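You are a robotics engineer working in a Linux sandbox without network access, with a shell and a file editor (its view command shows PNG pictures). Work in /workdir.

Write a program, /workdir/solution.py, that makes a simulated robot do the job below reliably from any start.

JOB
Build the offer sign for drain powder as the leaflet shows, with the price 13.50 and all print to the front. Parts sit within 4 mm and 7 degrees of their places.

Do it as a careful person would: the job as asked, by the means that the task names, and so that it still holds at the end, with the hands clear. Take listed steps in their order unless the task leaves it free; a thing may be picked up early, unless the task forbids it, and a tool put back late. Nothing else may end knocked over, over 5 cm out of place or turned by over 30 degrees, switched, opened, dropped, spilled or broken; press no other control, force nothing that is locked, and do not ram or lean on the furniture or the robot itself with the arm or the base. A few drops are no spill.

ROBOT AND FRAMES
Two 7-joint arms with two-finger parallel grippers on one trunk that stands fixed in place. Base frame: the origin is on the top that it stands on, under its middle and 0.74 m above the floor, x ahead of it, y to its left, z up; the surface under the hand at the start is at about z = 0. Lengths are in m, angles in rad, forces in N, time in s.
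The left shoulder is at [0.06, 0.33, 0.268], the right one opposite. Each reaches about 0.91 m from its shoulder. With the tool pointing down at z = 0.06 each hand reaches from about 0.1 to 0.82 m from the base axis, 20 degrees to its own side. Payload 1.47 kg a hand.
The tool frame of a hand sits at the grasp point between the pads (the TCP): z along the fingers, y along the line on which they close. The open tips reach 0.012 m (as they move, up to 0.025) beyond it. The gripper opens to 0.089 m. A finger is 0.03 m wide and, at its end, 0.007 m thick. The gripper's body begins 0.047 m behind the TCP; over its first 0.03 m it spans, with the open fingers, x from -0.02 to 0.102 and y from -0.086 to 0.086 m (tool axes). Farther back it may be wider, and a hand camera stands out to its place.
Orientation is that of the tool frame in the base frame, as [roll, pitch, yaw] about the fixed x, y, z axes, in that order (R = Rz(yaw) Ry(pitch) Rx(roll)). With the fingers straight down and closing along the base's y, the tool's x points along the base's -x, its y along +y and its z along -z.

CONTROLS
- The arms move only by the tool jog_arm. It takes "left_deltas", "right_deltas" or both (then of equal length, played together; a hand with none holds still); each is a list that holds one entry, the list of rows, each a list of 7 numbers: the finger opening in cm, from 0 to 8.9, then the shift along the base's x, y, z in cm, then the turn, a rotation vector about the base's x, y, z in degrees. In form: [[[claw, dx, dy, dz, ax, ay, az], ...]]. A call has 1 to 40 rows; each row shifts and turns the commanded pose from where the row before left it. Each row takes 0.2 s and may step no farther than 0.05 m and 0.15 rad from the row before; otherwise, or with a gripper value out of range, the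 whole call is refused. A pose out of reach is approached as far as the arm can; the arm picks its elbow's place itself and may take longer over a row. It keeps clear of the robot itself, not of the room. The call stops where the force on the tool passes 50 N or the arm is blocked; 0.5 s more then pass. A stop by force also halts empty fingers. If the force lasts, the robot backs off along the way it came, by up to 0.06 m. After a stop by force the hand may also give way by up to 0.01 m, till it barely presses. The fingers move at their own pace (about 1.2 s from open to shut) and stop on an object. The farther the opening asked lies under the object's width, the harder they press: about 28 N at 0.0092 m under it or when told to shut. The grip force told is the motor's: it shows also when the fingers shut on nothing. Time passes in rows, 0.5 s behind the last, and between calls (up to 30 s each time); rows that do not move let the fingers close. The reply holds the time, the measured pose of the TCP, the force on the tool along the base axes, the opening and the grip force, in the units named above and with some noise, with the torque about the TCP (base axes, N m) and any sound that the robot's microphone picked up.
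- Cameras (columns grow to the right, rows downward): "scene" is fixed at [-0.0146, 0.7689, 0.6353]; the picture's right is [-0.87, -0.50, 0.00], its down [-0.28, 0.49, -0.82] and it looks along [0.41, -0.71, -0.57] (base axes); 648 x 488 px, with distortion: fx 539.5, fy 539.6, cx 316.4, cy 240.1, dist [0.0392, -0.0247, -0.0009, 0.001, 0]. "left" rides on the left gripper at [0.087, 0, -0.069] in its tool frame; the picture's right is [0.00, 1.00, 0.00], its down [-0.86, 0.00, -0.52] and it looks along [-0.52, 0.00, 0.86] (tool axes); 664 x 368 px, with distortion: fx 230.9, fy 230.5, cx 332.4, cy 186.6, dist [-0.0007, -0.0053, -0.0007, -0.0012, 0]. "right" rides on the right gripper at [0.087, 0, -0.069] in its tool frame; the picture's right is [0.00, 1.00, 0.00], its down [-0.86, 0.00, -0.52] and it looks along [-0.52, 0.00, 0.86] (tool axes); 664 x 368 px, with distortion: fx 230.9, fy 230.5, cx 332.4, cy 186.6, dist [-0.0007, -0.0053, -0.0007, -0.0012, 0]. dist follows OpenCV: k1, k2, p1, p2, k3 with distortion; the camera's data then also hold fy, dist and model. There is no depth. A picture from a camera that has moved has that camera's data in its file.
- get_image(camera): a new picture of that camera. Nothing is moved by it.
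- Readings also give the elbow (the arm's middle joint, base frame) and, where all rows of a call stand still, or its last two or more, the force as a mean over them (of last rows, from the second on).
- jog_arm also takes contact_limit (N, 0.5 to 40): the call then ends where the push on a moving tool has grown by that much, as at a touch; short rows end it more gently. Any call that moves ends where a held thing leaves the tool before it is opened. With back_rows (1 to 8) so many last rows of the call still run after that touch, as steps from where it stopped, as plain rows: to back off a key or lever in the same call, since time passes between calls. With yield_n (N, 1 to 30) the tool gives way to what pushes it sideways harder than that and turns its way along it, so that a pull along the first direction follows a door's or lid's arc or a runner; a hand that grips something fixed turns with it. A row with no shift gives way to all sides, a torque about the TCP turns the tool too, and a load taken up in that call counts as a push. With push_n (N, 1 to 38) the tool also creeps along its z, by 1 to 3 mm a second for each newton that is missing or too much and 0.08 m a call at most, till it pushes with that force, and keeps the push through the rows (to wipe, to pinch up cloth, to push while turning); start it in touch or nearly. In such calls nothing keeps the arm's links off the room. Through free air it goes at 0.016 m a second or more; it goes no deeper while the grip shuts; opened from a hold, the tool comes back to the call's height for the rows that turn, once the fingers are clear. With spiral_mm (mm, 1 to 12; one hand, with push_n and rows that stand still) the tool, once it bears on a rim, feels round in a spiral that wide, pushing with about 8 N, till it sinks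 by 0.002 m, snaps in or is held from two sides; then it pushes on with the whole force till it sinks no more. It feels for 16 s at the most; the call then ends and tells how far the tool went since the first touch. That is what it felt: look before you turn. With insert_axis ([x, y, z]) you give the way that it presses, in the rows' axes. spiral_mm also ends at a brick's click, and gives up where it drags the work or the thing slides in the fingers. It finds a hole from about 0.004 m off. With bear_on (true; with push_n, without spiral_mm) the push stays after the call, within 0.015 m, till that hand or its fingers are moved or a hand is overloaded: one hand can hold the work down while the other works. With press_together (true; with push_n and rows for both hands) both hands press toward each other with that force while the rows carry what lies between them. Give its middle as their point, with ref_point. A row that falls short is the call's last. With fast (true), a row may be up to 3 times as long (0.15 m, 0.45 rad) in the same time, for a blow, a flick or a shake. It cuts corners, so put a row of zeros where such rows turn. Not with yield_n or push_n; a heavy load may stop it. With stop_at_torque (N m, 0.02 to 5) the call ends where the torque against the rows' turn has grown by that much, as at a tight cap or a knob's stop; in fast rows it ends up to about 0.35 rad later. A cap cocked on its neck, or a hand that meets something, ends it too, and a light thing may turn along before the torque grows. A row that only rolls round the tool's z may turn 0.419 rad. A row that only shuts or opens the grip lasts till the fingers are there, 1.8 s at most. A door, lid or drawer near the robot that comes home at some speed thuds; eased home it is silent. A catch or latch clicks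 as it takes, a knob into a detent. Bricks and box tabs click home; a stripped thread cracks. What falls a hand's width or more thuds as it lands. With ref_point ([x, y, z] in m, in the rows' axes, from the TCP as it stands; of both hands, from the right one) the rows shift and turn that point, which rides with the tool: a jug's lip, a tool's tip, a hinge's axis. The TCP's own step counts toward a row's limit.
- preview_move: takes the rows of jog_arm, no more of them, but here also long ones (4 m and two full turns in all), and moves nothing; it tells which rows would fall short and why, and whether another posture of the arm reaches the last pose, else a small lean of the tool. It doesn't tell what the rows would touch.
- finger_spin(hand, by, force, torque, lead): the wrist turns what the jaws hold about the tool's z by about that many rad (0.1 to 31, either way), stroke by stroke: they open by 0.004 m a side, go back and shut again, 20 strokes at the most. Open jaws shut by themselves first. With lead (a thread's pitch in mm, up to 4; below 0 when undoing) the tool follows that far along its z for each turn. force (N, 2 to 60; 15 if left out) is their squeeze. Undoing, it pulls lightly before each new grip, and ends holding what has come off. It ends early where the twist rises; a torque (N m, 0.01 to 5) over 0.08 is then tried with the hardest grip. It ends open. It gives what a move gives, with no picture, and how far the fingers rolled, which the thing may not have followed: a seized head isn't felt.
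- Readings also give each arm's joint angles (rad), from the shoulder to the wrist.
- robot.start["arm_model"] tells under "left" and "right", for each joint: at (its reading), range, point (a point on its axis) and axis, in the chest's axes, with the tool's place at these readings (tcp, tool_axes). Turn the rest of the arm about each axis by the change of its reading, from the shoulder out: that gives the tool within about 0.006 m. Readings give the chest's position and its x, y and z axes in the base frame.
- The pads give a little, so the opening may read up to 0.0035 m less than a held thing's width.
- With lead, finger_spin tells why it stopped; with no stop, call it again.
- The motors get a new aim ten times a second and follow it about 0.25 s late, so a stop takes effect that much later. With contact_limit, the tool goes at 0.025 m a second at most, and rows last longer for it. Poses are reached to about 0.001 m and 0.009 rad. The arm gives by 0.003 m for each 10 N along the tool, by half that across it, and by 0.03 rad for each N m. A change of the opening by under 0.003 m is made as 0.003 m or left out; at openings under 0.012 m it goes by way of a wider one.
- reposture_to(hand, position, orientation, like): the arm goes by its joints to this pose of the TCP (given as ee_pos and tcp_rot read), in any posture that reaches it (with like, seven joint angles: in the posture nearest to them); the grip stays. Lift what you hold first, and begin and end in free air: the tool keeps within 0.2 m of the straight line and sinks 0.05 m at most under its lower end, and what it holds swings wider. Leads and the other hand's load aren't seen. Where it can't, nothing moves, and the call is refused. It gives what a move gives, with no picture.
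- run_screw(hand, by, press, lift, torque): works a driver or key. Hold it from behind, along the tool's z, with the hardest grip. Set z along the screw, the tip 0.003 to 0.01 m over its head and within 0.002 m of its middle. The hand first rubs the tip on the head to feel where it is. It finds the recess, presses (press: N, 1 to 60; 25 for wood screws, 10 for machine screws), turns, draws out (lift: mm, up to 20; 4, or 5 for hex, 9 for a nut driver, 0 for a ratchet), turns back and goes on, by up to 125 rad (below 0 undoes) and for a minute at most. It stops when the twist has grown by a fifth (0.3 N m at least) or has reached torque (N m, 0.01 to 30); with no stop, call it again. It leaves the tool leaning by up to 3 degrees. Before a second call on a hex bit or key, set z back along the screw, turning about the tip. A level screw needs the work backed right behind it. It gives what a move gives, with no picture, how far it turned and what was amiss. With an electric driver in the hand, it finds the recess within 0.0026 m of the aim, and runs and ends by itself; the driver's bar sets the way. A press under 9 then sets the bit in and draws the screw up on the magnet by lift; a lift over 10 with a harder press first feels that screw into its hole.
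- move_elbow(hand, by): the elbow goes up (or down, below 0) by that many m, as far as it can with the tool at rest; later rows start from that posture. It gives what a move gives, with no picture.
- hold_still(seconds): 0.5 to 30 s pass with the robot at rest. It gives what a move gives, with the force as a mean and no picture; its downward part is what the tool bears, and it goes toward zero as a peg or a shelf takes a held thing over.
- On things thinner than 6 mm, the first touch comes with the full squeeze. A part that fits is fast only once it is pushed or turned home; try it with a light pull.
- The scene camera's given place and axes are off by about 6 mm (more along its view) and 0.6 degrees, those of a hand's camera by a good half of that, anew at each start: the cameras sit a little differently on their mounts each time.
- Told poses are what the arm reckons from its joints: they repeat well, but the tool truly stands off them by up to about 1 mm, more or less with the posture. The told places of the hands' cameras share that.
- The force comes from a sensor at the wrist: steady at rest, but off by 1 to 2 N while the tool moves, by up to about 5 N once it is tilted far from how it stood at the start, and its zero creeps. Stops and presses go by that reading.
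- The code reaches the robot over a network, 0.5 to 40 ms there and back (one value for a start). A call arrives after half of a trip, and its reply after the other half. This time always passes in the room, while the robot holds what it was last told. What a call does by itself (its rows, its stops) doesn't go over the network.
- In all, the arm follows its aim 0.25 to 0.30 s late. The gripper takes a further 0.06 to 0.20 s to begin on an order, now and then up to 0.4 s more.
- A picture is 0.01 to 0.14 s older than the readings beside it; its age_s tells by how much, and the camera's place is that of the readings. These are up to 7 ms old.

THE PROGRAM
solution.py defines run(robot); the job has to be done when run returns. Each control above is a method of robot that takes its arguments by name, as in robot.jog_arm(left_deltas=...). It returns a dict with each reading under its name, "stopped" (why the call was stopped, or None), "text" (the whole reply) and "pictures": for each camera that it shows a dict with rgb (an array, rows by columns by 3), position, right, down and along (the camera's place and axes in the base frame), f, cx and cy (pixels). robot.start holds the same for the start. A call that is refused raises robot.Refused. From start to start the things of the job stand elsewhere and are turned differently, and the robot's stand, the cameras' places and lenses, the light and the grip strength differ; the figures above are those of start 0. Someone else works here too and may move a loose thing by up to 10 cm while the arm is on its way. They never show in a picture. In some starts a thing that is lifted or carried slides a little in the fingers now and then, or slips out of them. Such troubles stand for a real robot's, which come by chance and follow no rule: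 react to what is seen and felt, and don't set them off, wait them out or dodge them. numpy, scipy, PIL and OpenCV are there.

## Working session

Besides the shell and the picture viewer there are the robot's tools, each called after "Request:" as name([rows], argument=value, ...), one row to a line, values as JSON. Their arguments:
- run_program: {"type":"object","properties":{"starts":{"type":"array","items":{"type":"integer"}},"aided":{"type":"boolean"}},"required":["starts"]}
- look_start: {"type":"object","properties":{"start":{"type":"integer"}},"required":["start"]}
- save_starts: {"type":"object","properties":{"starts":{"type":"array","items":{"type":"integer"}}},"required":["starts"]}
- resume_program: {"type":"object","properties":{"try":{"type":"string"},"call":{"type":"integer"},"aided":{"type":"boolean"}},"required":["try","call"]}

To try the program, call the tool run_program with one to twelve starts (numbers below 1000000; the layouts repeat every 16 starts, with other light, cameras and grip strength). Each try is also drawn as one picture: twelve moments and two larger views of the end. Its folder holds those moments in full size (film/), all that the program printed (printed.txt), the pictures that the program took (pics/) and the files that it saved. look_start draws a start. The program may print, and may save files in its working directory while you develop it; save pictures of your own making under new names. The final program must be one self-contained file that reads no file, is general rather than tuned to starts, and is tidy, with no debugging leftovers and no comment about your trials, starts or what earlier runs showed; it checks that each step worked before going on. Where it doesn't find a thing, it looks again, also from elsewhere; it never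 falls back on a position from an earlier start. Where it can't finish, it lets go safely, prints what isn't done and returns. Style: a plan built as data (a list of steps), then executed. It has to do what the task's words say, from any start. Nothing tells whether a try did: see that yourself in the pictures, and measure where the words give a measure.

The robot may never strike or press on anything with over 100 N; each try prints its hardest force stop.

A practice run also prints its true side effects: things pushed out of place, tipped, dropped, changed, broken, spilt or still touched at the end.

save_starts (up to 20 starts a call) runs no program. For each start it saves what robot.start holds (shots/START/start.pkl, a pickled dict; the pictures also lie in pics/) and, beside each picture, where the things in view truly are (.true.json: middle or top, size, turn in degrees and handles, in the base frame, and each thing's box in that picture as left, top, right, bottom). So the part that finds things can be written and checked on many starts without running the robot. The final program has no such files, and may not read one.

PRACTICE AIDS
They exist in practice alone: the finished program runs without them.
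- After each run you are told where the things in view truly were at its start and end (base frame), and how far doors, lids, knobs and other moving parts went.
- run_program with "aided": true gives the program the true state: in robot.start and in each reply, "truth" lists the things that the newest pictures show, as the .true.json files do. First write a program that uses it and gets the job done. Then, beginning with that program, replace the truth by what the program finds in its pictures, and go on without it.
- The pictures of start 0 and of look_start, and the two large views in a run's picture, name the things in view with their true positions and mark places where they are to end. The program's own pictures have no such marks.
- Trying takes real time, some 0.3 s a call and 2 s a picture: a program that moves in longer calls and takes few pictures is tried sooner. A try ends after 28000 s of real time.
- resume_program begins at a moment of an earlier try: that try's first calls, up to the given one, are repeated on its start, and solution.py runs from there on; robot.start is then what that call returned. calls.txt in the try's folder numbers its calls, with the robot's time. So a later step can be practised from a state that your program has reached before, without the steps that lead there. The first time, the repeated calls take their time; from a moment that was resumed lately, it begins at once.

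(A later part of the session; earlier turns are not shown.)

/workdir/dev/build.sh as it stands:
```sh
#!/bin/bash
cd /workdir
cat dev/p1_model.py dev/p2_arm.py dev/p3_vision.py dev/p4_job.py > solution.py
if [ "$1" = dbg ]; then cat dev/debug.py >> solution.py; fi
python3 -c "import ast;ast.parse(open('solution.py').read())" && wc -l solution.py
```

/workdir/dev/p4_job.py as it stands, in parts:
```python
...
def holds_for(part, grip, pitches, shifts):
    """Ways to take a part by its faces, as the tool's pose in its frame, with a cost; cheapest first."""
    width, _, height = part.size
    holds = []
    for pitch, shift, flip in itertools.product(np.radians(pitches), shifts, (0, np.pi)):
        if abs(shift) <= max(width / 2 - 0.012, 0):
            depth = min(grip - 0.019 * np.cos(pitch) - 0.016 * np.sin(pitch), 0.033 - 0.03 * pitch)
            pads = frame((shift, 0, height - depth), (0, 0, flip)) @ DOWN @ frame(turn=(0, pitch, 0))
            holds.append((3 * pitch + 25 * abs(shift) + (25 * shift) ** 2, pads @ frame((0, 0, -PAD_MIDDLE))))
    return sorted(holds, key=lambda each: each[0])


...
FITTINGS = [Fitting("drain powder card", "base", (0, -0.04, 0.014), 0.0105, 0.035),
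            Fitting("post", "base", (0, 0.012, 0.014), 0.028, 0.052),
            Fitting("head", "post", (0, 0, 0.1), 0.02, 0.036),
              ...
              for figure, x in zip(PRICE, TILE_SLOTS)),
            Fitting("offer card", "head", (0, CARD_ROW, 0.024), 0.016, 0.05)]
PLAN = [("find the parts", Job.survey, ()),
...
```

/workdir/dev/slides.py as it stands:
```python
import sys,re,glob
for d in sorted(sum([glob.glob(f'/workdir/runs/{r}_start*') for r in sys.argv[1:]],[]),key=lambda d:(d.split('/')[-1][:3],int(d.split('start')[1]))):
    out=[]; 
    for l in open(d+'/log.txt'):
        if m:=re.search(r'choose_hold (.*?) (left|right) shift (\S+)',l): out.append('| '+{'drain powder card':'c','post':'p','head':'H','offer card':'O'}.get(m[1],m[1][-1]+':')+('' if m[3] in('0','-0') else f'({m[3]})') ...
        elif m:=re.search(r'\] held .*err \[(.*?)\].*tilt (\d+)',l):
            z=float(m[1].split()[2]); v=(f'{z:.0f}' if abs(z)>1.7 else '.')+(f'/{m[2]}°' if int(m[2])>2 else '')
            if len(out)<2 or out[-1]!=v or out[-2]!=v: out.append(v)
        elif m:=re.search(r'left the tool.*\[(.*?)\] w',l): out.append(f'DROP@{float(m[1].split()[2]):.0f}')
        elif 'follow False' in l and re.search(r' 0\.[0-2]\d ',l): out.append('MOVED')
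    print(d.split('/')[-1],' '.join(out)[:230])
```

Request:
run_program(starts=[16,17,26,32,33,34,35,36,37,38,39,40], aided=true)

```text
start 16: the program ran to its end; ended at 624 s after 435 calls; force stops 0; side effects: none; picture: runs/029_start16/film.png
truly, at the start (base frame, m): sign post middle [0.37, 0.211, 0.066], turned -57.0 degrees; sign head middle [0.133, -0.136, 0.02], turned -63.0 degrees; figure one tile middle [0.403, 0.403, 0.038], turned -68.0 degrees; figure three tile middle [0.382, 0.453, 0.038], turned -68.0 degrees; figure five tile middle [0.307, 0.451, 0.038], turned -68.0 degrees; figure zero tile middle [0.369, 0.301, 0.038], turned -68.0 degrees; offer card middle [0.465, -0.199, 0.067], turned -80.0 degrees; drain powder card middle [0.381, -0.123, 0.036], turned -80.0 degrees; figure eight tile middle [0.328, 0.401, 0.038], turned -68.0 degrees; figure two tile middle [0.349, 0.351, 0.038], turned -68.0 degrees; figure seven tile middle [0.424, 0.353, 0.038], turned -68.0 degrees; leaflet middle [0.627, 0.025, 0.133], turned -86.0 degrees; figure holder middle [0.371, 0.389, 0.009], turned -68.0 degrees; sign base middle [0.32, 0.05, 0.021], turned -90.0 degrees; post holder middle [0.37, 0.211, 0.015], turned -57.0 degrees; card holder middle [0.425, -0.176, 0.011], turned -80.0 degrees
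truly, at the end (base frame, m): sign post middle [0.332, 0.05, 0.074], turned -90.0 degrees; sign head middle [0.332, 0.05, 0.134], turned -90.0 degrees; figure one tile middle [0.323, 0.113, 0.173], turned -90.0 degrees; figure three tile middle [0.323, 0.074, 0.173], turned -90.0 degrees; figure five tile middle [0.323, 0.026, 0.173], turned -90.0 degrees; figure zero tile middle [0.323, -0.013, 0.173], turned -90.0 degrees; offer card middle [0.339, 0.05, 0.2], turned -90.0 degrees; drain powder card middle [0.28, 0.05, 0.04], turned -90.0 degrees
While fitting the figure 3: the left hand was stopped: stopped in row 4 (left hand): the held thing left the tool; the commanded pose is now the measured one.

start 17: the program ran to its end; ended at 559 s after 389 calls; force stops 0; side effects: none; picture: runs/029_start17/film.png
truly, at the start (base frame, m): sign post middle [0.176, 0.213, 0.066], turned -99.0 degrees; figure one tile middle [0.362, 0.418, 0.038], turned -120.0 degrees; figure three tile middle [0.389, 0.465, 0.038], turned -120.0 degrees; figure five tile middle [0.341, 0.523, 0.038], turned -120.0 degrees; figure zero tile middle [0.261, 0.382, 0.038], turned -120.0 degrees; offer card middle [0.417, -0.239, 0.067], turned -107.0 degrees; drain powder card middle [0.375, -0.133, 0.036], turned -107.0 degrees; sign base middle [0.32, 0.1, 0.021], turned -90.0 degrees; figure eight tile middle [0.314, 0.476, 0.038], turned -120.0 degrees; figure two tile middle [0.288, 0.429, 0.038], turned -120.0 degrees; leaflet middle [0.656, 0.105, 0.133], turned -96.0 degrees; figure seven tile middle [0.335, 0.371, 0.038], turned -120.0 degrees; figure holder middle [0.331, 0.435, 0.009], turned -120.0 degrees; card holder middle [0.392, -0.2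, 0.011], turned -107.0 degrees; floor cleaner card middle [0.341, -0.248, 0.036], turned -107.0 degrees; post holder middle [0.176, 0.213, 0.015], turned -99.0 degrees
truly, at the end (base frame, m): sign post middle [0.332, 0.1, 0.074], turned -90.0 degrees; sign head middle [0.332, 0.1, 0.134], turned -91.0 degrees; figure one tile middle [0.324, 0.163, 0.173], turned -91.0 degrees; figure three tile middle [0.323, 0.124, 0.173], turned -91.0 degrees; figure five tile middle [0.323, 0.076, 0.173], turned -91.0 degrees; figure zero tile middle [0.322, 0.037, 0.173], turned -91.0 degrees; offer card middle [0.344, 0.1, 0.2], turned -91.0 degrees; drain powder card middle [0.28, 0.1, 0.04], turned -90.0 degrees

start 26: the program ran to its end; ended at 653 s after 463 calls; force stops 0; side effects: none; picture: runs/029_start26/film.png
truly, at the start (base frame, m): sign post middle [0.237, 0.15, 0.066], turned -62.0 degrees; sign head middle [0.181, -0.198, 0.02], turned 105.0 degrees; figure one tile middle [0.44, 0.294, 0.038], turned -72.0 degrees; figure three tile middle [0.424, 0.346, 0.038], turned -72.0 degrees; figure five tile middle [0.349, 0.35, 0.038], turned -72.0 degrees; figure zero tile middle [0.399, 0.196, 0.038], turned -72.0 degrees; offer card middle [0.42, -0.27, 0.067], turned -106.0 degrees; drain powder card middle [0.378, -0.164, 0.036], turned -106.0 degrees; leaflet middle [0.653, 0.072, 0.133], turned -81.0 degrees; figure two tile middle [0.382, 0.247, 0.038], turned -72.0 degrees; figure eight tile middle [0.365, 0.298, 0.038], turned -72.0 degrees; figure seven tile middle [0.457, 0.243, 0.038], turned -72.0 degrees; card holder middle [0.395, -0.231, 0.011], turned -106.0 degrees; figure holder middle [0.407, 0.283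, 0.009], turned -72.0 degrees; sign base middle [0.32, 0.0, 0.021], turned -90.0 degrees; floor cleaner card middle [0.344, -0.279, 0.036], turned -106.0 degrees
truly, at the end (base frame, m): sign post middle [0.332, 0.0, 0.074], turned -90.0 degrees; sign head middle [0.332, 0.0, 0.134], turned -90.0 degrees; figure one tile middle [0.322, 0.063, 0.173], turned -90.0 degrees; figure three tile middle [0.322, 0.024, 0.173], turned -89.0 degrees; figure five tile middle [0.323, -0.024, 0.173], turned -89.0 degrees; figure zero tile middle [0.323, -0.063, 0.173], turned -89.0 degrees; offer card middle [0.339, -0.001, 0.2], turned -90.0 degrees; drain powder card middle [0.281, 0.0, 0.04], turned -90.0 degrees
While fitting the head: the head was not where it had been.

start 32: the program ran to its end; ended at 572 s after 403 calls; force stops 0; side effects: none; picture: runs/029_start32/film.png
truly, at the start (base frame, m): sign post middle [0.37, 0.211, 0.066], turned -57.0 degrees; sign head middle [0.133, -0.136, 0.02], turned -63.0 degrees; figure one tile middle [0.403, 0.403, 0.038], turned -68.0 degrees; figure three tile middle [0.382, 0.453, 0.038], turned -68.0 degrees; figure five tile middle [0.307, 0.451, 0.038], turned -68.0 degrees; figure zero tile middle [0.369, 0.301, 0.038], turned -68.0 degrees; offer card middle [0.465, -0.199, 0.067], turned -80.0 degrees; drain powder card middle [0.381, -0.123, 0.036], turned -80.0 degrees; figure seven tile middle [0.424, 0.353, 0.038], turned -68.0 degrees; leaflet middle [0.627, 0.025, 0.133], turned -86.0 degrees; figure eight tile middle [0.328, 0.401, 0.038], turned -68.0 degrees; figure two tile middle [0.349, 0.351, 0.038], turned -68.0 degrees; figure holder middle [0.371, 0.389, 0.009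], turned -68.0 degrees; sign base middle [0.32, 0.05, 0.021], turned -90.0 degrees; card holder middle [0.425, -0.176, 0.011], turned -80.0 degrees; post holder middle [0.37, 0.211, 0.015], turned -57.0 degrees
truly, at the end (base frame, m): sign post middle [0.332, 0.05, 0.074], turned -90.0 degrees; sign head middle [0.332, 0.05, 0.134], turned -90.0 degrees; figure one tile middle [0.323, 0.113, 0.173], turned -90.0 degrees; figure three tile middle [0.323, 0.074, 0.173], turned -90.0 degrees; figure five tile middle [0.322, 0.026, 0.173], turned -90.0 degrees; figure zero tile middle [0.322, -0.013, 0.173], turned -90.0 degrees; offer card middle [0.34, 0.05, 0.201], turned -90.0 degrees; drain powder card middle [0.28, 0.05, 0.04], turned -90.0 degrees

start 33: the program ran to its end; ended at 577 s after 394 calls; force stops 0; side effects: none; picture: runs/029_start33/film.png
truly, at the start (base frame, m): sign post middle [0.176, 0.213, 0.066], turned -99.0 degrees; sign head middle [0.131, -0.147, 0.02], turned 108.0 degrees; figure one tile middle [0.362, 0.418, 0.038], turned -120.0 degrees; figure three tile middle [0.389, 0.465, 0.038], turned -120.0 degrees; figure five tile middle [0.341, 0.523, 0.038], turned -120.0 degrees; figure zero tile middle [0.261, 0.382, 0.038], turned -120.0 degrees; offer card middle [0.417, -0.239, 0.067], turned -107.0 degrees; drain powder card middle [0.375, -0.133, 0.036], turned -107.0 degrees; figure eight tile middle [0.314, 0.476, 0.038], turned -120.0 degrees; figure two tile middle [0.288, 0.429, 0.038], turned -120.0 degrees; figure seven tile middle [0.335, 0.371, 0.038], turned -120.0 degrees; leaflet middle [0.656, 0.105, 0.133], turned -96.0 degrees; figure holder middle [0.331, 0.435, 0.009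], turned -120.0 degrees; sign base middle [0.32, 0.1, 0.021], turned -90.0 degrees; card holder middle [0.392, -0.2, 0.011], turned -107.0 degrees; floor cleaner card middle [0.341, -0.248, 0.036], turned -107.0 degrees
truly, at the end (base frame, m): sign post middle [0.332, 0.1, 0.074], turned -90.0 degrees; sign head middle [0.332, 0.1, 0.134], turned -90.0 degrees; figure one tile middle [0.323, 0.163, 0.173], turned -90.0 degrees; figure three tile middle [0.323, 0.124, 0.173], turned -90.0 degrees; figure five tile middle [0.323, 0.076, 0.173], turned -90.0 degrees; figure zero tile middle [0.322, 0.037, 0.173], turned -91.0 degrees; offer card middle [0.339, 0.1, 0.2], turned -90.0 degrees; drain powder card middle [0.28, 0.1, 0.04], turned -90.0 degrees
While fitting the post: the post slid in the fingers as it was lifted.

start 34: the program ran to its end; ended at 625 s after 437 calls; force stops 0; side effects: none; picture: runs/029_start34/film.png
truly, at the start (base frame, m): sign post middle [0.094, -0.077, 0.066], turned -120.0 degrees; sign head middle [0.092, -0.155, 0.02], turned 2.0 degrees; figure one tile middle [0.427, 0.136, 0.038], turned -86.0 degrees; figure three tile middle [0.423, 0.19, 0.038], turned -86.0 degrees; figure five tile middle [0.352, 0.212, 0.038], turned -86.0 degrees; figure zero tile middle [0.363, 0.051, 0.038], turned -86.0 degrees; offer card middle [0.338, -0.411, 0.067], turned -92.0 degrees; drain powder card middle [0.271, -0.319, 0.036], turned -92.0 degrees; figure two tile middle [0.359, 0.105, 0.038], turned -86.0 degrees; figure seven tile middle [0.431, 0.083, 0.038], turned -86.0 degrees; figure eight tile middle [0.355, 0.159, 0.038], turned -86.0 degrees; figure holder middle [0.392, 0.134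, 0.009], turned -86.0 degrees; card holder middle [0.304, -0.38, 0.011], turned -92.0 degrees; floor cleaner card middle [0.268, -0.439, 0.036], turned -92.0 degrees; leaflet middle [0.603, -0.107, 0.133], turned -100.0 degrees; sign base middle [0.27, -0.1, 0.021], turned -90.0 degrees
truly, at the end (base frame, m): sign post middle [0.281, -0.1, 0.074], turned 90.0 degrees; sign head middle [0.28, -0.1, 0.134], turned -91.0 degrees; figure one tile middle [0.27, -0.037, 0.173], turned -91.0 degrees; figure three tile middle [0.269, -0.076, 0.173], turned -91.0 degrees; figure five tile middle [0.268, -0.124, 0.173], turned -91.0 degrees; figure zero tile middle [0.269, -0.163, 0.173], turned -91.0 degrees; offer card middle [0.308, -0.174, 0.076], turned -94.0 degrees; drain powder card middle [0.229, -0.1, 0.04], turned -90.0 degrees
While fitting the drain powder card: the drain powder card has left the fingers.
While fitting the figure 0: the figure 0 slid in the fingers as it was lifted.
While fitting the offer card: the right arm was stopped: stopped (right hand): the held thing left the tool; the commanded pose is now the measured one.
Stopped: the offer card is neither in its holder nor in its seat. Not done: fit the offer card, check the sign.

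start 35: the program ran to its end; ended at 517 s after 357 calls; force stops 0; side effects: none; picture: runs/029_start35/film.png
truly, at the start (base frame, m): sign post middle [0.19, 0.001, 0.066], turned -103.0 degrees; sign head middle [0.083, -0.14, 0.02], turned 59.0 degrees; figure one tile middle [0.471, 0.224, 0.038], turned -83.0 degrees; figure three tile middle [0.464, 0.278, 0.038], turned -83.0 degrees; figure five tile middle [0.391, 0.296, 0.038], turned -83.0 degrees; figure zero tile middle [0.412, 0.135, 0.038], turned -83.0 degrees; offer card middle [0.404, -0.41, 0.067], turned -76.0 degrees; drain powder card middle [0.315, -0.34, 0.036], turned -76.0 degrees; figure two tile middle [0.405, 0.188, 0.038], turned -83.0 degrees; figure seven tile middle [0.478, 0.171, 0.038], turned -83.0 degrees; figure eight tile middle [0.398, 0.242, 0.038], turned -83.0 degrees; figure holder middle [0.436, 0.22, 0.009], turned -83.0 degrees; leaflet middle [0.633, -0.156, 0.133], turned -97.0 degrees; sign base middle [0.32, -0.1, 0.021], turned -90.0 degrees; card holder middle [0.363, -0.39, 0.011], turned -76.0 degrees; floor cleaner card middle [0.344, -0.456, 0.036], turned -76.0 degrees
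truly, at the end (base frame, m): sign post middle [0.332, -0.1, 0.074], turned -90.0 degrees; sign head middle [0.332, -0.1, 0.134], turned -90.0 degrees; figure one tile middle [0.323, -0.037, 0.173], turned -90.0 degrees; figure three tile middle [0.323, -0.076, 0.173], turned -90.0 degrees; figure five tile middle [0.323, -0.124, 0.173], turned -90.0 degrees; figure zero tile middle [0.323, -0.163, 0.173], turned -90.0 degrees; offer card middle [0.339, -0.1, 0.2], turned -90.0 degrees; drain powder card middle [0.281, -0.1, 0.04], turned -90.0 degrees

start 36: the program ran to its end; ended at 727 s after 502 calls; force stops 0; side effects: none; picture: runs/029_start36/film.png
truly, at the start (base frame, m): sign post middle [0.198, 0.133, 0.066], turned -128.0 degrees; sign head middle [0.135, -0.16, 0.02], turned 100.0 degrees; figure one tile middle [0.438, 0.345, 0.038], turned -94.0 degrees; figure three tile middle [0.441, 0.399, 0.038], turned -94.0 degrees; figure five tile middle [0.374, 0.431, 0.038], turned -94.0 degrees; figure zero tile middle [0.362, 0.269, 0.038], turned -94.0 degrees; offer card middle [0.431, -0.22, 0.067], turned -104.0 degrees; drain powder card middle [0.385, -0.116, 0.036], turned -104.0 degrees; figure eight tile middle [0.37, 0.377, 0.038], turned -94.0 degrees; leaflet middle [0.634, 0.123, 0.133], turned -93.0 degrees; figure two tile middle [0.366, 0.323, 0.038], turned -94.0 degrees; figure holder middle [0.403, 0.348, 0.009], turned -94.0 degrees; figure seven tile middle [0.434, 0.291, 0.038], turned -94.0 degrees; card holder middle [0.404, -0.182, 0.011], turned -104.0 degrees; sign base middle [0.32, 0.1, 0.021], turned -90.0 degrees; floor cleaner card middle [0.356, -0.232, 0.036], turned -104.0 degrees
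truly, at the end (base frame, m): sign post middle [0.332, 0.1, 0.074], turned -90.0 degrees; sign head middle [0.332, 0.1, 0.134], turned -90.0 degrees; figure one tile middle [0.323, 0.163, 0.173], turned -90.0 degrees; figure three tile middle [0.323, 0.124, 0.173], turned -90.0 degrees; figure five tile middle [0.323, 0.076, 0.173], turned -90.0 degrees; figure zero tile middle [0.323, 0.037, 0.173], turned -90.0 degrees; offer card middle [0.344, 0.1, 0.2], turned -90.0 degrees; drain powder card middle [0.281, 0.1, 0.04], turned -90.0 degrees
While fitting the head: the head was not where it had been.
While fitting the head: the left arm was stopped: stopped (left hand): the held thing left the tool; the commanded pose is now the measured one.
While fitting the head: the right arm was stopped: stopped (right hand): the held thing left the tool; the commanded pose is now the measured one.
While fitting the figure 1: the left hand was stopped: stopped in row 6 (left hand): the held thing left the tool; the commanded pose is now the measured one.
While fitting the figure 1: the figure 1 slid in the fingers as it was lifted.

start 37: the program ran to its end; ended at 594 s after 415 calls; force stops 0; side effects: none; picture: runs/029_start37/film.png
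truly, at the start (base frame, m): sign post middle [0.205, -0.056, 0.066], turned -94.0 degrees; sign head middle [0.216, -0.392, 0.02], turned -142.0 degrees; figure one tile middle [0.449, 0.063, 0.038], turned -107.0 degrees; figure three tile middle [0.465, 0.115, 0.038], turned -107.0 degrees; figure five tile middle [0.406, 0.161, 0.038], turned -107.0 degrees; figure zero tile middle [0.358, 0.007, 0.038], turned -107.0 degrees; offer card middle [0.434, -0.487, 0.067], turned -103.0 degrees; drain powder card middle [0.387, -0.383, 0.036], turned -103.0 degrees; figure two tile middle [0.374, 0.058, 0.038], turned -107.0 degrees; figure eight tile middle [0.39, 0.11, 0.038], turned -107.0 degrees; figure seven tile middle [0.433, 0.012, 0.038], turned -107.0 degrees; figure holder middle [0.415, 0.074, 0.009], turned -107.0 degrees; sign base middle [0.32, -0.15, 0.021], turned -90.0 degrees; leaflet middle [0.631, -0.161, 0.133], turned -87.0 degrees; card holder middle [0.407, -0.449, 0.011], turned -103.0 degrees; post holder middle [0.205, -0.056, 0.015], turned -94.0 degrees
truly, at the end (base frame, m): sign post middle [0.332, -0.15, 0.074], turned 90.0 degrees; sign head middle [0.332, -0.15, 0.134], turned -90.0 degrees; figure one tile middle [0.323, -0.087, 0.173], turned -90.0 degrees; figure three tile middle [0.323, -0.126, 0.173], turned -90.0 degrees; figure five tile middle [0.323, -0.174, 0.173], turned -90.0 degrees; figure zero tile middle [0.323, -0.213, 0.173], turned -90.0 degrees; offer card middle [0.34, -0.15, 0.2], turned -90.0 degrees; drain powder card middle [0.28, -0.15, 0.04], turned -90.0 degrees

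start 38: the program ran to its end; ended at 603 s after 404 calls; force stops 0; side effects: none; picture: runs/029_start38/film.png
truly, at the start (base frame, m): sign post middle [0.192, 0.198, 0.066], turned -99.0 degrees; sign head middle [0.121, -0.222, 0.02], turned 176.0 degrees; figure one tile middle [0.368, 0.354, 0.038], turned -85.0 degrees; figure three tile middle [0.363, 0.408, 0.038], turned -85.0 degrees; figure five tile middle [0.291, 0.428, 0.038], turned -85.0 degrees; figure zero tile middle [0.306, 0.267, 0.038], turned -85.0 degrees; offer card middle [0.387, -0.245, 0.067], turned -97.0 degrees; drain powder card middle [0.329, -0.147, 0.036], turned -97.0 degrees; leaflet middle [0.553, 0.093, 0.133], turned -94.0 degrees; sign base middle [0.27, 0.05, 0.021], turned -90.0 degrees; figure eight tile middle [0.296, 0.374, 0.038], turned -85.0 degrees; card holder middle [0.356, -0.21, 0.011], turned -97.0 degrees; figure two tile middle [0.301, 0.321, 0.038], turned -85.0 degrees; figure seven tile middle [0.373, 0.3, 0.038], turned -85.0 degrees; figure holder middle [0.333, 0.351, 0.009], turned -85.0 degrees; floor cleaner card middle [0.314, -0.266, 0.036], turned -97.0 degrees
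truly, at the end (base frame, m): sign post middle [0.282, 0.05, 0.074], turned 90.0 degrees; sign head middle [0.282, 0.05, 0.134], turned -90.0 degrees; figure one tile middle [0.273, 0.113, 0.173], turned -90.0 degrees; figure three tile middle [0.273, 0.074, 0.173], turned -90.0 degrees; figure five tile middle [0.273, 0.026, 0.173], turned -90.0 degrees; figure zero tile middle [0.272, -0.013, 0.173], turned -90.0 degrees; offer card middle [0.289, 0.05, 0.2], turned -90.0 degrees; drain powder card middle [0.231, 0.05, 0.04], turned -90.0 degrees

start 39: the program ran to its end; ended at 581 s after 395 calls; force stops 0; side effects: none; picture: runs/029_start39/film.png
truly, at the start (base frame, m): sign post middle [0.224, 0.104, 0.066], turned -102.0 degrees; sign head middle [0.035, -0.148, 0.02], turned 52.0 degrees; figure one tile middle [0.402, 0.175, 0.038], turned -108.0 degrees; figure three tile middle [0.419, 0.226, 0.038], turned -108.0 degrees; figure five tile middle [0.361, 0.274, 0.038], turned -108.0 degrees; figure zero tile middle [0.311, 0.119, 0.038], turned -108.0 degrees; offer card middle [0.329, -0.341, 0.067], turned -103.0 degrees; drain powder card middle [0.28, -0.237, 0.036], turned -103.0 degrees; figure eight tile middle [0.344, 0.222, 0.038], turned -108.0 degrees; leaflet middle [0.61, -0.041, 0.133], turned -94.0 degrees; figure two tile middle [0.327, 0.171, 0.038], turned -108.0 degrees; figure seven tile middle [0.386, 0.124, 0.038], turned -108.0 degrees; figure holder middle [0.369, 0.186, 0.009], turned -108.0 degrees; card holder middle [0.301, -0.304, 0.011], turned -103.0 degrees; sign base middle [0.27, -0.05, 0.021], turned -90.0 degrees; floor cleaner card middle [0.254, -0.355, 0.036], turned -103.0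 degrees
truly, at the end (base frame, m): sign post middle [0.282, -0.05, 0.074], turned -90.0 degrees; sign head middle [0.282, -0.05, 0.134], turned -90.0 degrees; figure one tile middle [0.273, 0.013, 0.173], turned -90.0 degrees; figure three tile middle [0.273, -0.026, 0.173], turned -90.0 degrees; figure five tile middle [0.273, -0.074, 0.173], turned -90.0 degrees; figure zero tile middle [0.273, -0.113, 0.173], turned -90.0 degrees; offer card middle [0.29, -0.051, 0.2], turned -90.0 degrees; drain powder card middle [0.229, -0.05, 0.04], turned -90.0 degrees
While fitting the head: the head was not where it had been.

start 40: the program ran to its end; ended at 580 s after 391 calls; force stops 0; side effects: none; picture: runs/029_start40/film.png
truly, at the start (base frame, m): sign post middle [0.188, 0.201, 0.066], turned -97.0 degrees; sign head middle [0.083, -0.141, 0.02], turned 11.0 degrees; figure one tile middle [0.366, 0.261, 0.038], turned -88.0 degrees; figure three tile middle [0.364, 0.315, 0.038], turned -88.0 degrees; figure five tile middle [0.293, 0.339, 0.038], turned -88.0 degrees; figure zero tile middle [0.299, 0.177, 0.038], turned -88.0 degrees; offer card middle [0.335, -0.263, 0.067], turned -106.0 degrees; drain powder card middle [0.292, -0.157, 0.036], turned -106.0 degrees; leaflet middle [0.51, 0.058, 0.133], turned -91.0 degrees; figure seven tile middle [0.368, 0.207, 0.038], turned -88.0 degrees; figure eight tile middle [0.295, 0.285, 0.038], turned -88.0 degrees; sign base middle [0.22, 0.05, 0.021], turned -90.0 degrees; figure two tile middle [0.297, 0.231, 0.038], turned -88.0 degrees; figure holder middle [0.331, 0.26, 0.009], turned -88.0 degrees; post holder middle [0.188, 0.201, 0.015], turned -97.0 degrees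; card holder middle [0.309, -0.225, 0.011], turned -106.0 degrees
truly, at the end (base frame, m): sign post middle [0.232, 0.05, 0.074], turned -90.0 degrees; sign head middle [0.232, 0.05, 0.134], turned -90.0 degrees; figure one tile middle [0.223, 0.113, 0.173], turned -90.0 degrees; figure three tile middle [0.223, 0.074, 0.173], turned -90.0 degrees; figure five tile middle [0.223, 0.026, 0.173], turned -90.0 degrees; figure zero tile middle [0.222, -0.013, 0.173], turned -91.0 degrees; offer card middle [0.24, 0.05, 0.201], turned -90.0 degrees; drain powder card middle [0.18, 0.05, 0.04], turned -90.0 degrees
```

```bash
cd /workdir; cp -r dev/p?_*.py dev/old2/ ; python3 dev/slides.py 029 2>&1 | cut -c1-200 | head -50; tail -25 runs/029_start34/log.txt | cut -c1-220
```

```text
029_start16 | c . . 4 4 5 . | p . . | H . . | 1: . . 2 2 | 3: . . DROP@186 | 3: . . 2 | 5: . . 4 4 | 0: . . | O . .
029_start17 | c . . | p . . | H . . | 1: . . | 3: . . | 5: . . | 0: . . | O . .
029_start26 | c . . | p . . | H MOVED | H . . 4 | 1: . . | 3: . . | 5: . . | 0: . . | O . . 5 4
029_start32 | c . . | p . . | H . . | 1: . . 11 11 3 3 | 3: . . 4 4 | 5: . . 3 3 | 0: . . | O . .
029_start33 | c . . | p . 15 | p . . | H . . | 1: . . 4 4 | 3: . . 2 3 | 5: . . | 0: . . 2 2 | O . .
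029_start34 | c(-12) . . DROP@160 | p . . | H(-24) | H . . 9 | 1: . . | 3: . -2 . . | 5: . 9 14 13 14 . | 0: . 34 | 0: . . | O . . DROP@406
029_start35 | c . . | p . 4 4 | H . . | 1: . . | 3: . . | 5: . . | 0: . . | O . . 2 2
029_start36 | c . . | p . . | H MOVED | H . . DROP@252 | H . . DROP@256 | H . . | 1: . . DROP@217 | 1: . 8 | 1: . . | 3: . . 2 3 | 5: . . | 0: . . 4 4 | O . .
029_start37 | c . . | p . . | H . . ./4° | 1: . . | 3: . . | 5: . . | 0: . . | O . .
029_start38 | c . . | p . . | H . . | 1: . . -2 . | 3: . . | 5: . . | 0: . . | O . .
029_start39 | c . . | p . . | H MOVED | H . . | 1: . . | 3: . . | 5: . . | 0: . . | O . .
029_start40 | c . . | p . . | H . . | 1: . . -2 . | 3: . . | 5: . . | 0: . . | O . .
   [360] insert [ 1.4  0.3 -2.6] t 541.3
   [363] follow True base by [1.3 0.1 0.6] 0.95 base err [0.2 0.3 0.5] yaw -0.0 tilt 0 | post err [0.  0.2 0.6] yaw -0.2 tilt 0 | head err [0.9 0.2 0.7] yaw -0.1 tilt 0 |
   [363] shows True figure 0 0.79 figure 0 err [0.5 0.2 0.3] yaw -0.1 tilt 0
Done: fit the figure 0.
   [363] choose_hold offer card right shift 0 pitch 0 x -1
   [377] follow True card holder by [-0.8 -0.7  0.2] 0.95 card holder err [-0.5 -0.2 -0. ] yaw 0.4 tilt 0 |
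   [380] follow True card holder by [ 0.3 -0.5 -0.4] 0.93 card holder err [-0.2 -0.7 -0.4] yaw 0.4 tilt 0 |
   [384] held offer card err [ 0.2 -0.6 -0.9] yaw 0.6 tilt 0 w 0.003
   [386] held offer card err [ 0.5 -0.2 -0.8] yaw 0.4 tilt 0 w 0.003
   [386] has_slid False offer card
   [390] reposture_to STOP stopped (right hand): the held thing left the tool; the commanded pose is n [-0.3  0.9 -0.1] [ 311.3 -111.3  405.6] w 0.0 t 584.6
While fitting the offer card: the right arm was stopped: stopped (right hand): the held thing left the tool; the commanded pose is now the measured one.
   [395] follow True base by [ 0.3 -0.7 -0.3] 0.95 base err [ 0.5 -0.4  0.1] yaw 0.1 tilt 0 | post err [ 0.5 -0.5  0.2] yaw -0.5 tilt 1 | head err [ 0.3 -0.5  0.2] yaw 0.1 tilt 2 |
   [395] shows False offer card 0.24 offer card err [-19.5  73.  124.9] yaw 3.1 tilt 10
   [400] follow True base by [ 0.2 -0.4  0.1] 0.98 base err [ 0.7 -0.8  0.2] yaw -0.1 tilt 0 | post err [ 0.7 -0.7  0.3] yaw -0.7 tilt 1 | head err [ 0.4 -0.5  0.2] yaw -0.2 tilt 2 |
   [400] shows False offer card 0.18 offer card err [-20.1  73.3 125. ] yaw 2.8 tilt 10
   [405] follow True base by [-0.4  0.6  0.1] 0.96 base err [ 0.3 -0.2  0.3] yaw -0.0 tilt 0 | post err [ 0.3 -0.5  0.4] yaw -0.5 tilt 1 | head err [ 0.  -0.7  0.4] yaw 0.2 tilt 2 |
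   [405] shows False offer card 0.27 offer card err [-20.7  72.7 125.2] yaw 3.2 tilt 10
   [411] follow True card holder by [-0.7 -0.   0.1] 0.96 card holder err [-0.9 -0.7 -0.3] yaw 0.3 tilt 0 |
   [411] shows False offer card 0.07 offer card err [  29.3 -237.7   -9.9] yaw 2.3 tilt 10
   [416] follow True card holder by [-0.2  0.1 -0. ] 0.94 card holder err [-1.  -0.7 -0.4] yaw 0.4 tilt 0 |
   [416] shows False offer card 0.14 offer card err [  29.1 -237.6   -9.9] yaw 2.4 tilt 10
   [421] follow True card holder by [-0.3 -0.  -0.3] 0.90 card holder err [-1.3 -0.7 -0.6] yaw 0.5 tilt 0 |
   [421] shows False offer card 0.04 offer card err [  28.9 -237.6  -10.1] yaw 2.5 tilt 10
Stopped: the offer card is neither in its holder nor in its seat. Not done: fit the offer card, check the sign.
```

View /workdir/runs/029_start34/film.png

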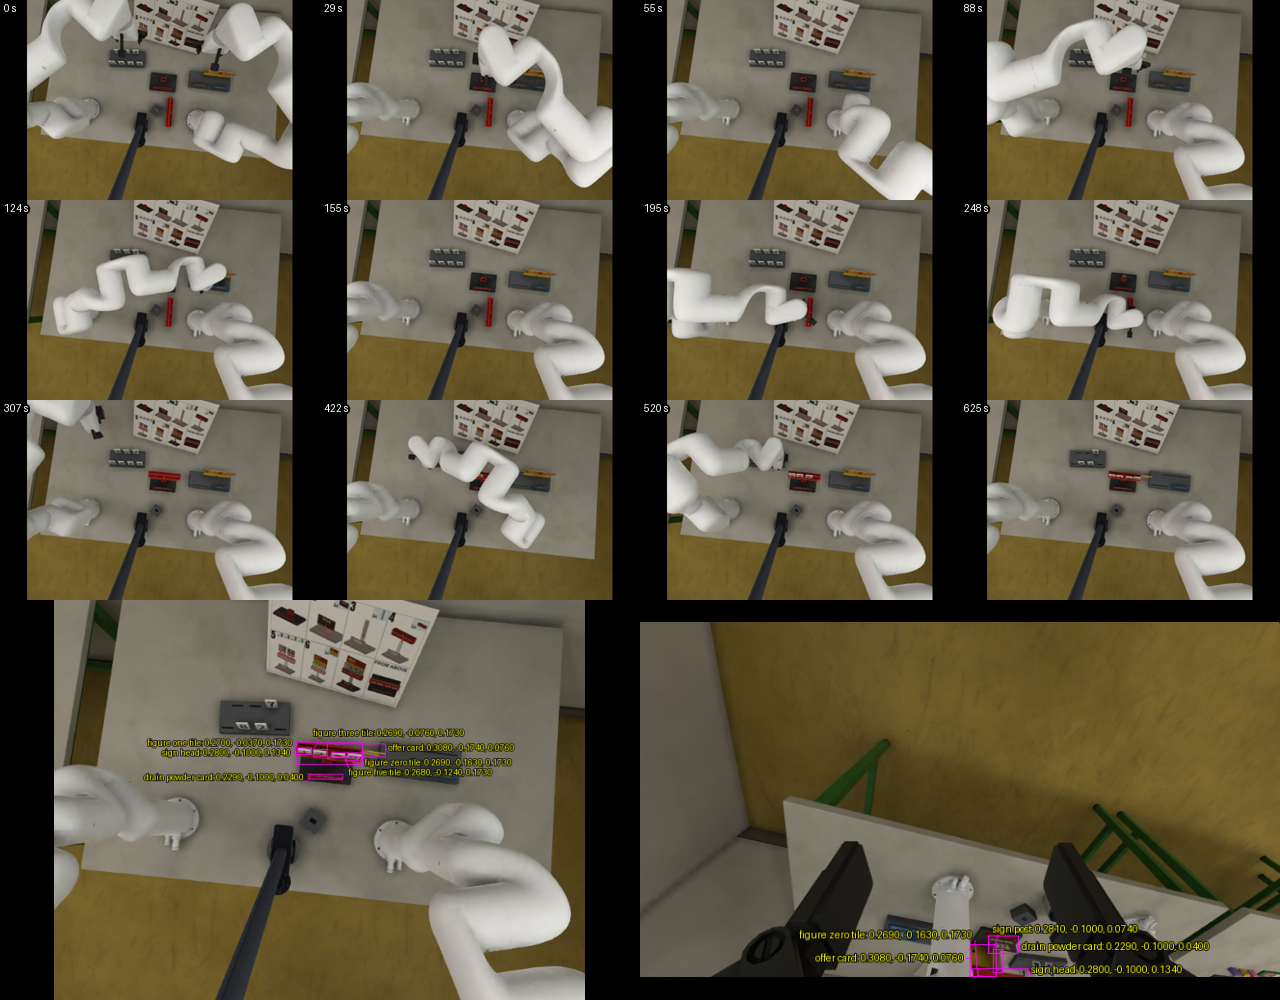

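```bash
cd /workdir && sed -i 's/0.033 - 0.03 \* pitch)/0.04 - 0.04 * pitch)/; s/(0, 0.012, 0.014), 0.028, 0.052)/(0, 0.012, 0.014), 0.028, 0.059)/; s/(0, CARD_ROW, 0.024), 0.016, 0.05)/(0, CARD_ROW, 0.024), 0.016, 0.059)/' dev/p4_job.py && grep -n "0.059\|0.04 - 0.04" dev/p4_job.py && dev/build.sh dbg
```

```text
45:            depth = min(grip - 0.019 * np.cos(pitch) - 0.016 * np.sin(pitch), 0.04 - 0.04 * pitch)
445:            Fitting("post", "base", (0, 0.012, 0.014), 0.028, 0.059),
449:            Fitting("offer card", "head", (0, CARD_ROW, 0.024), 0.016, 0.059)]
1585 solution.py
```

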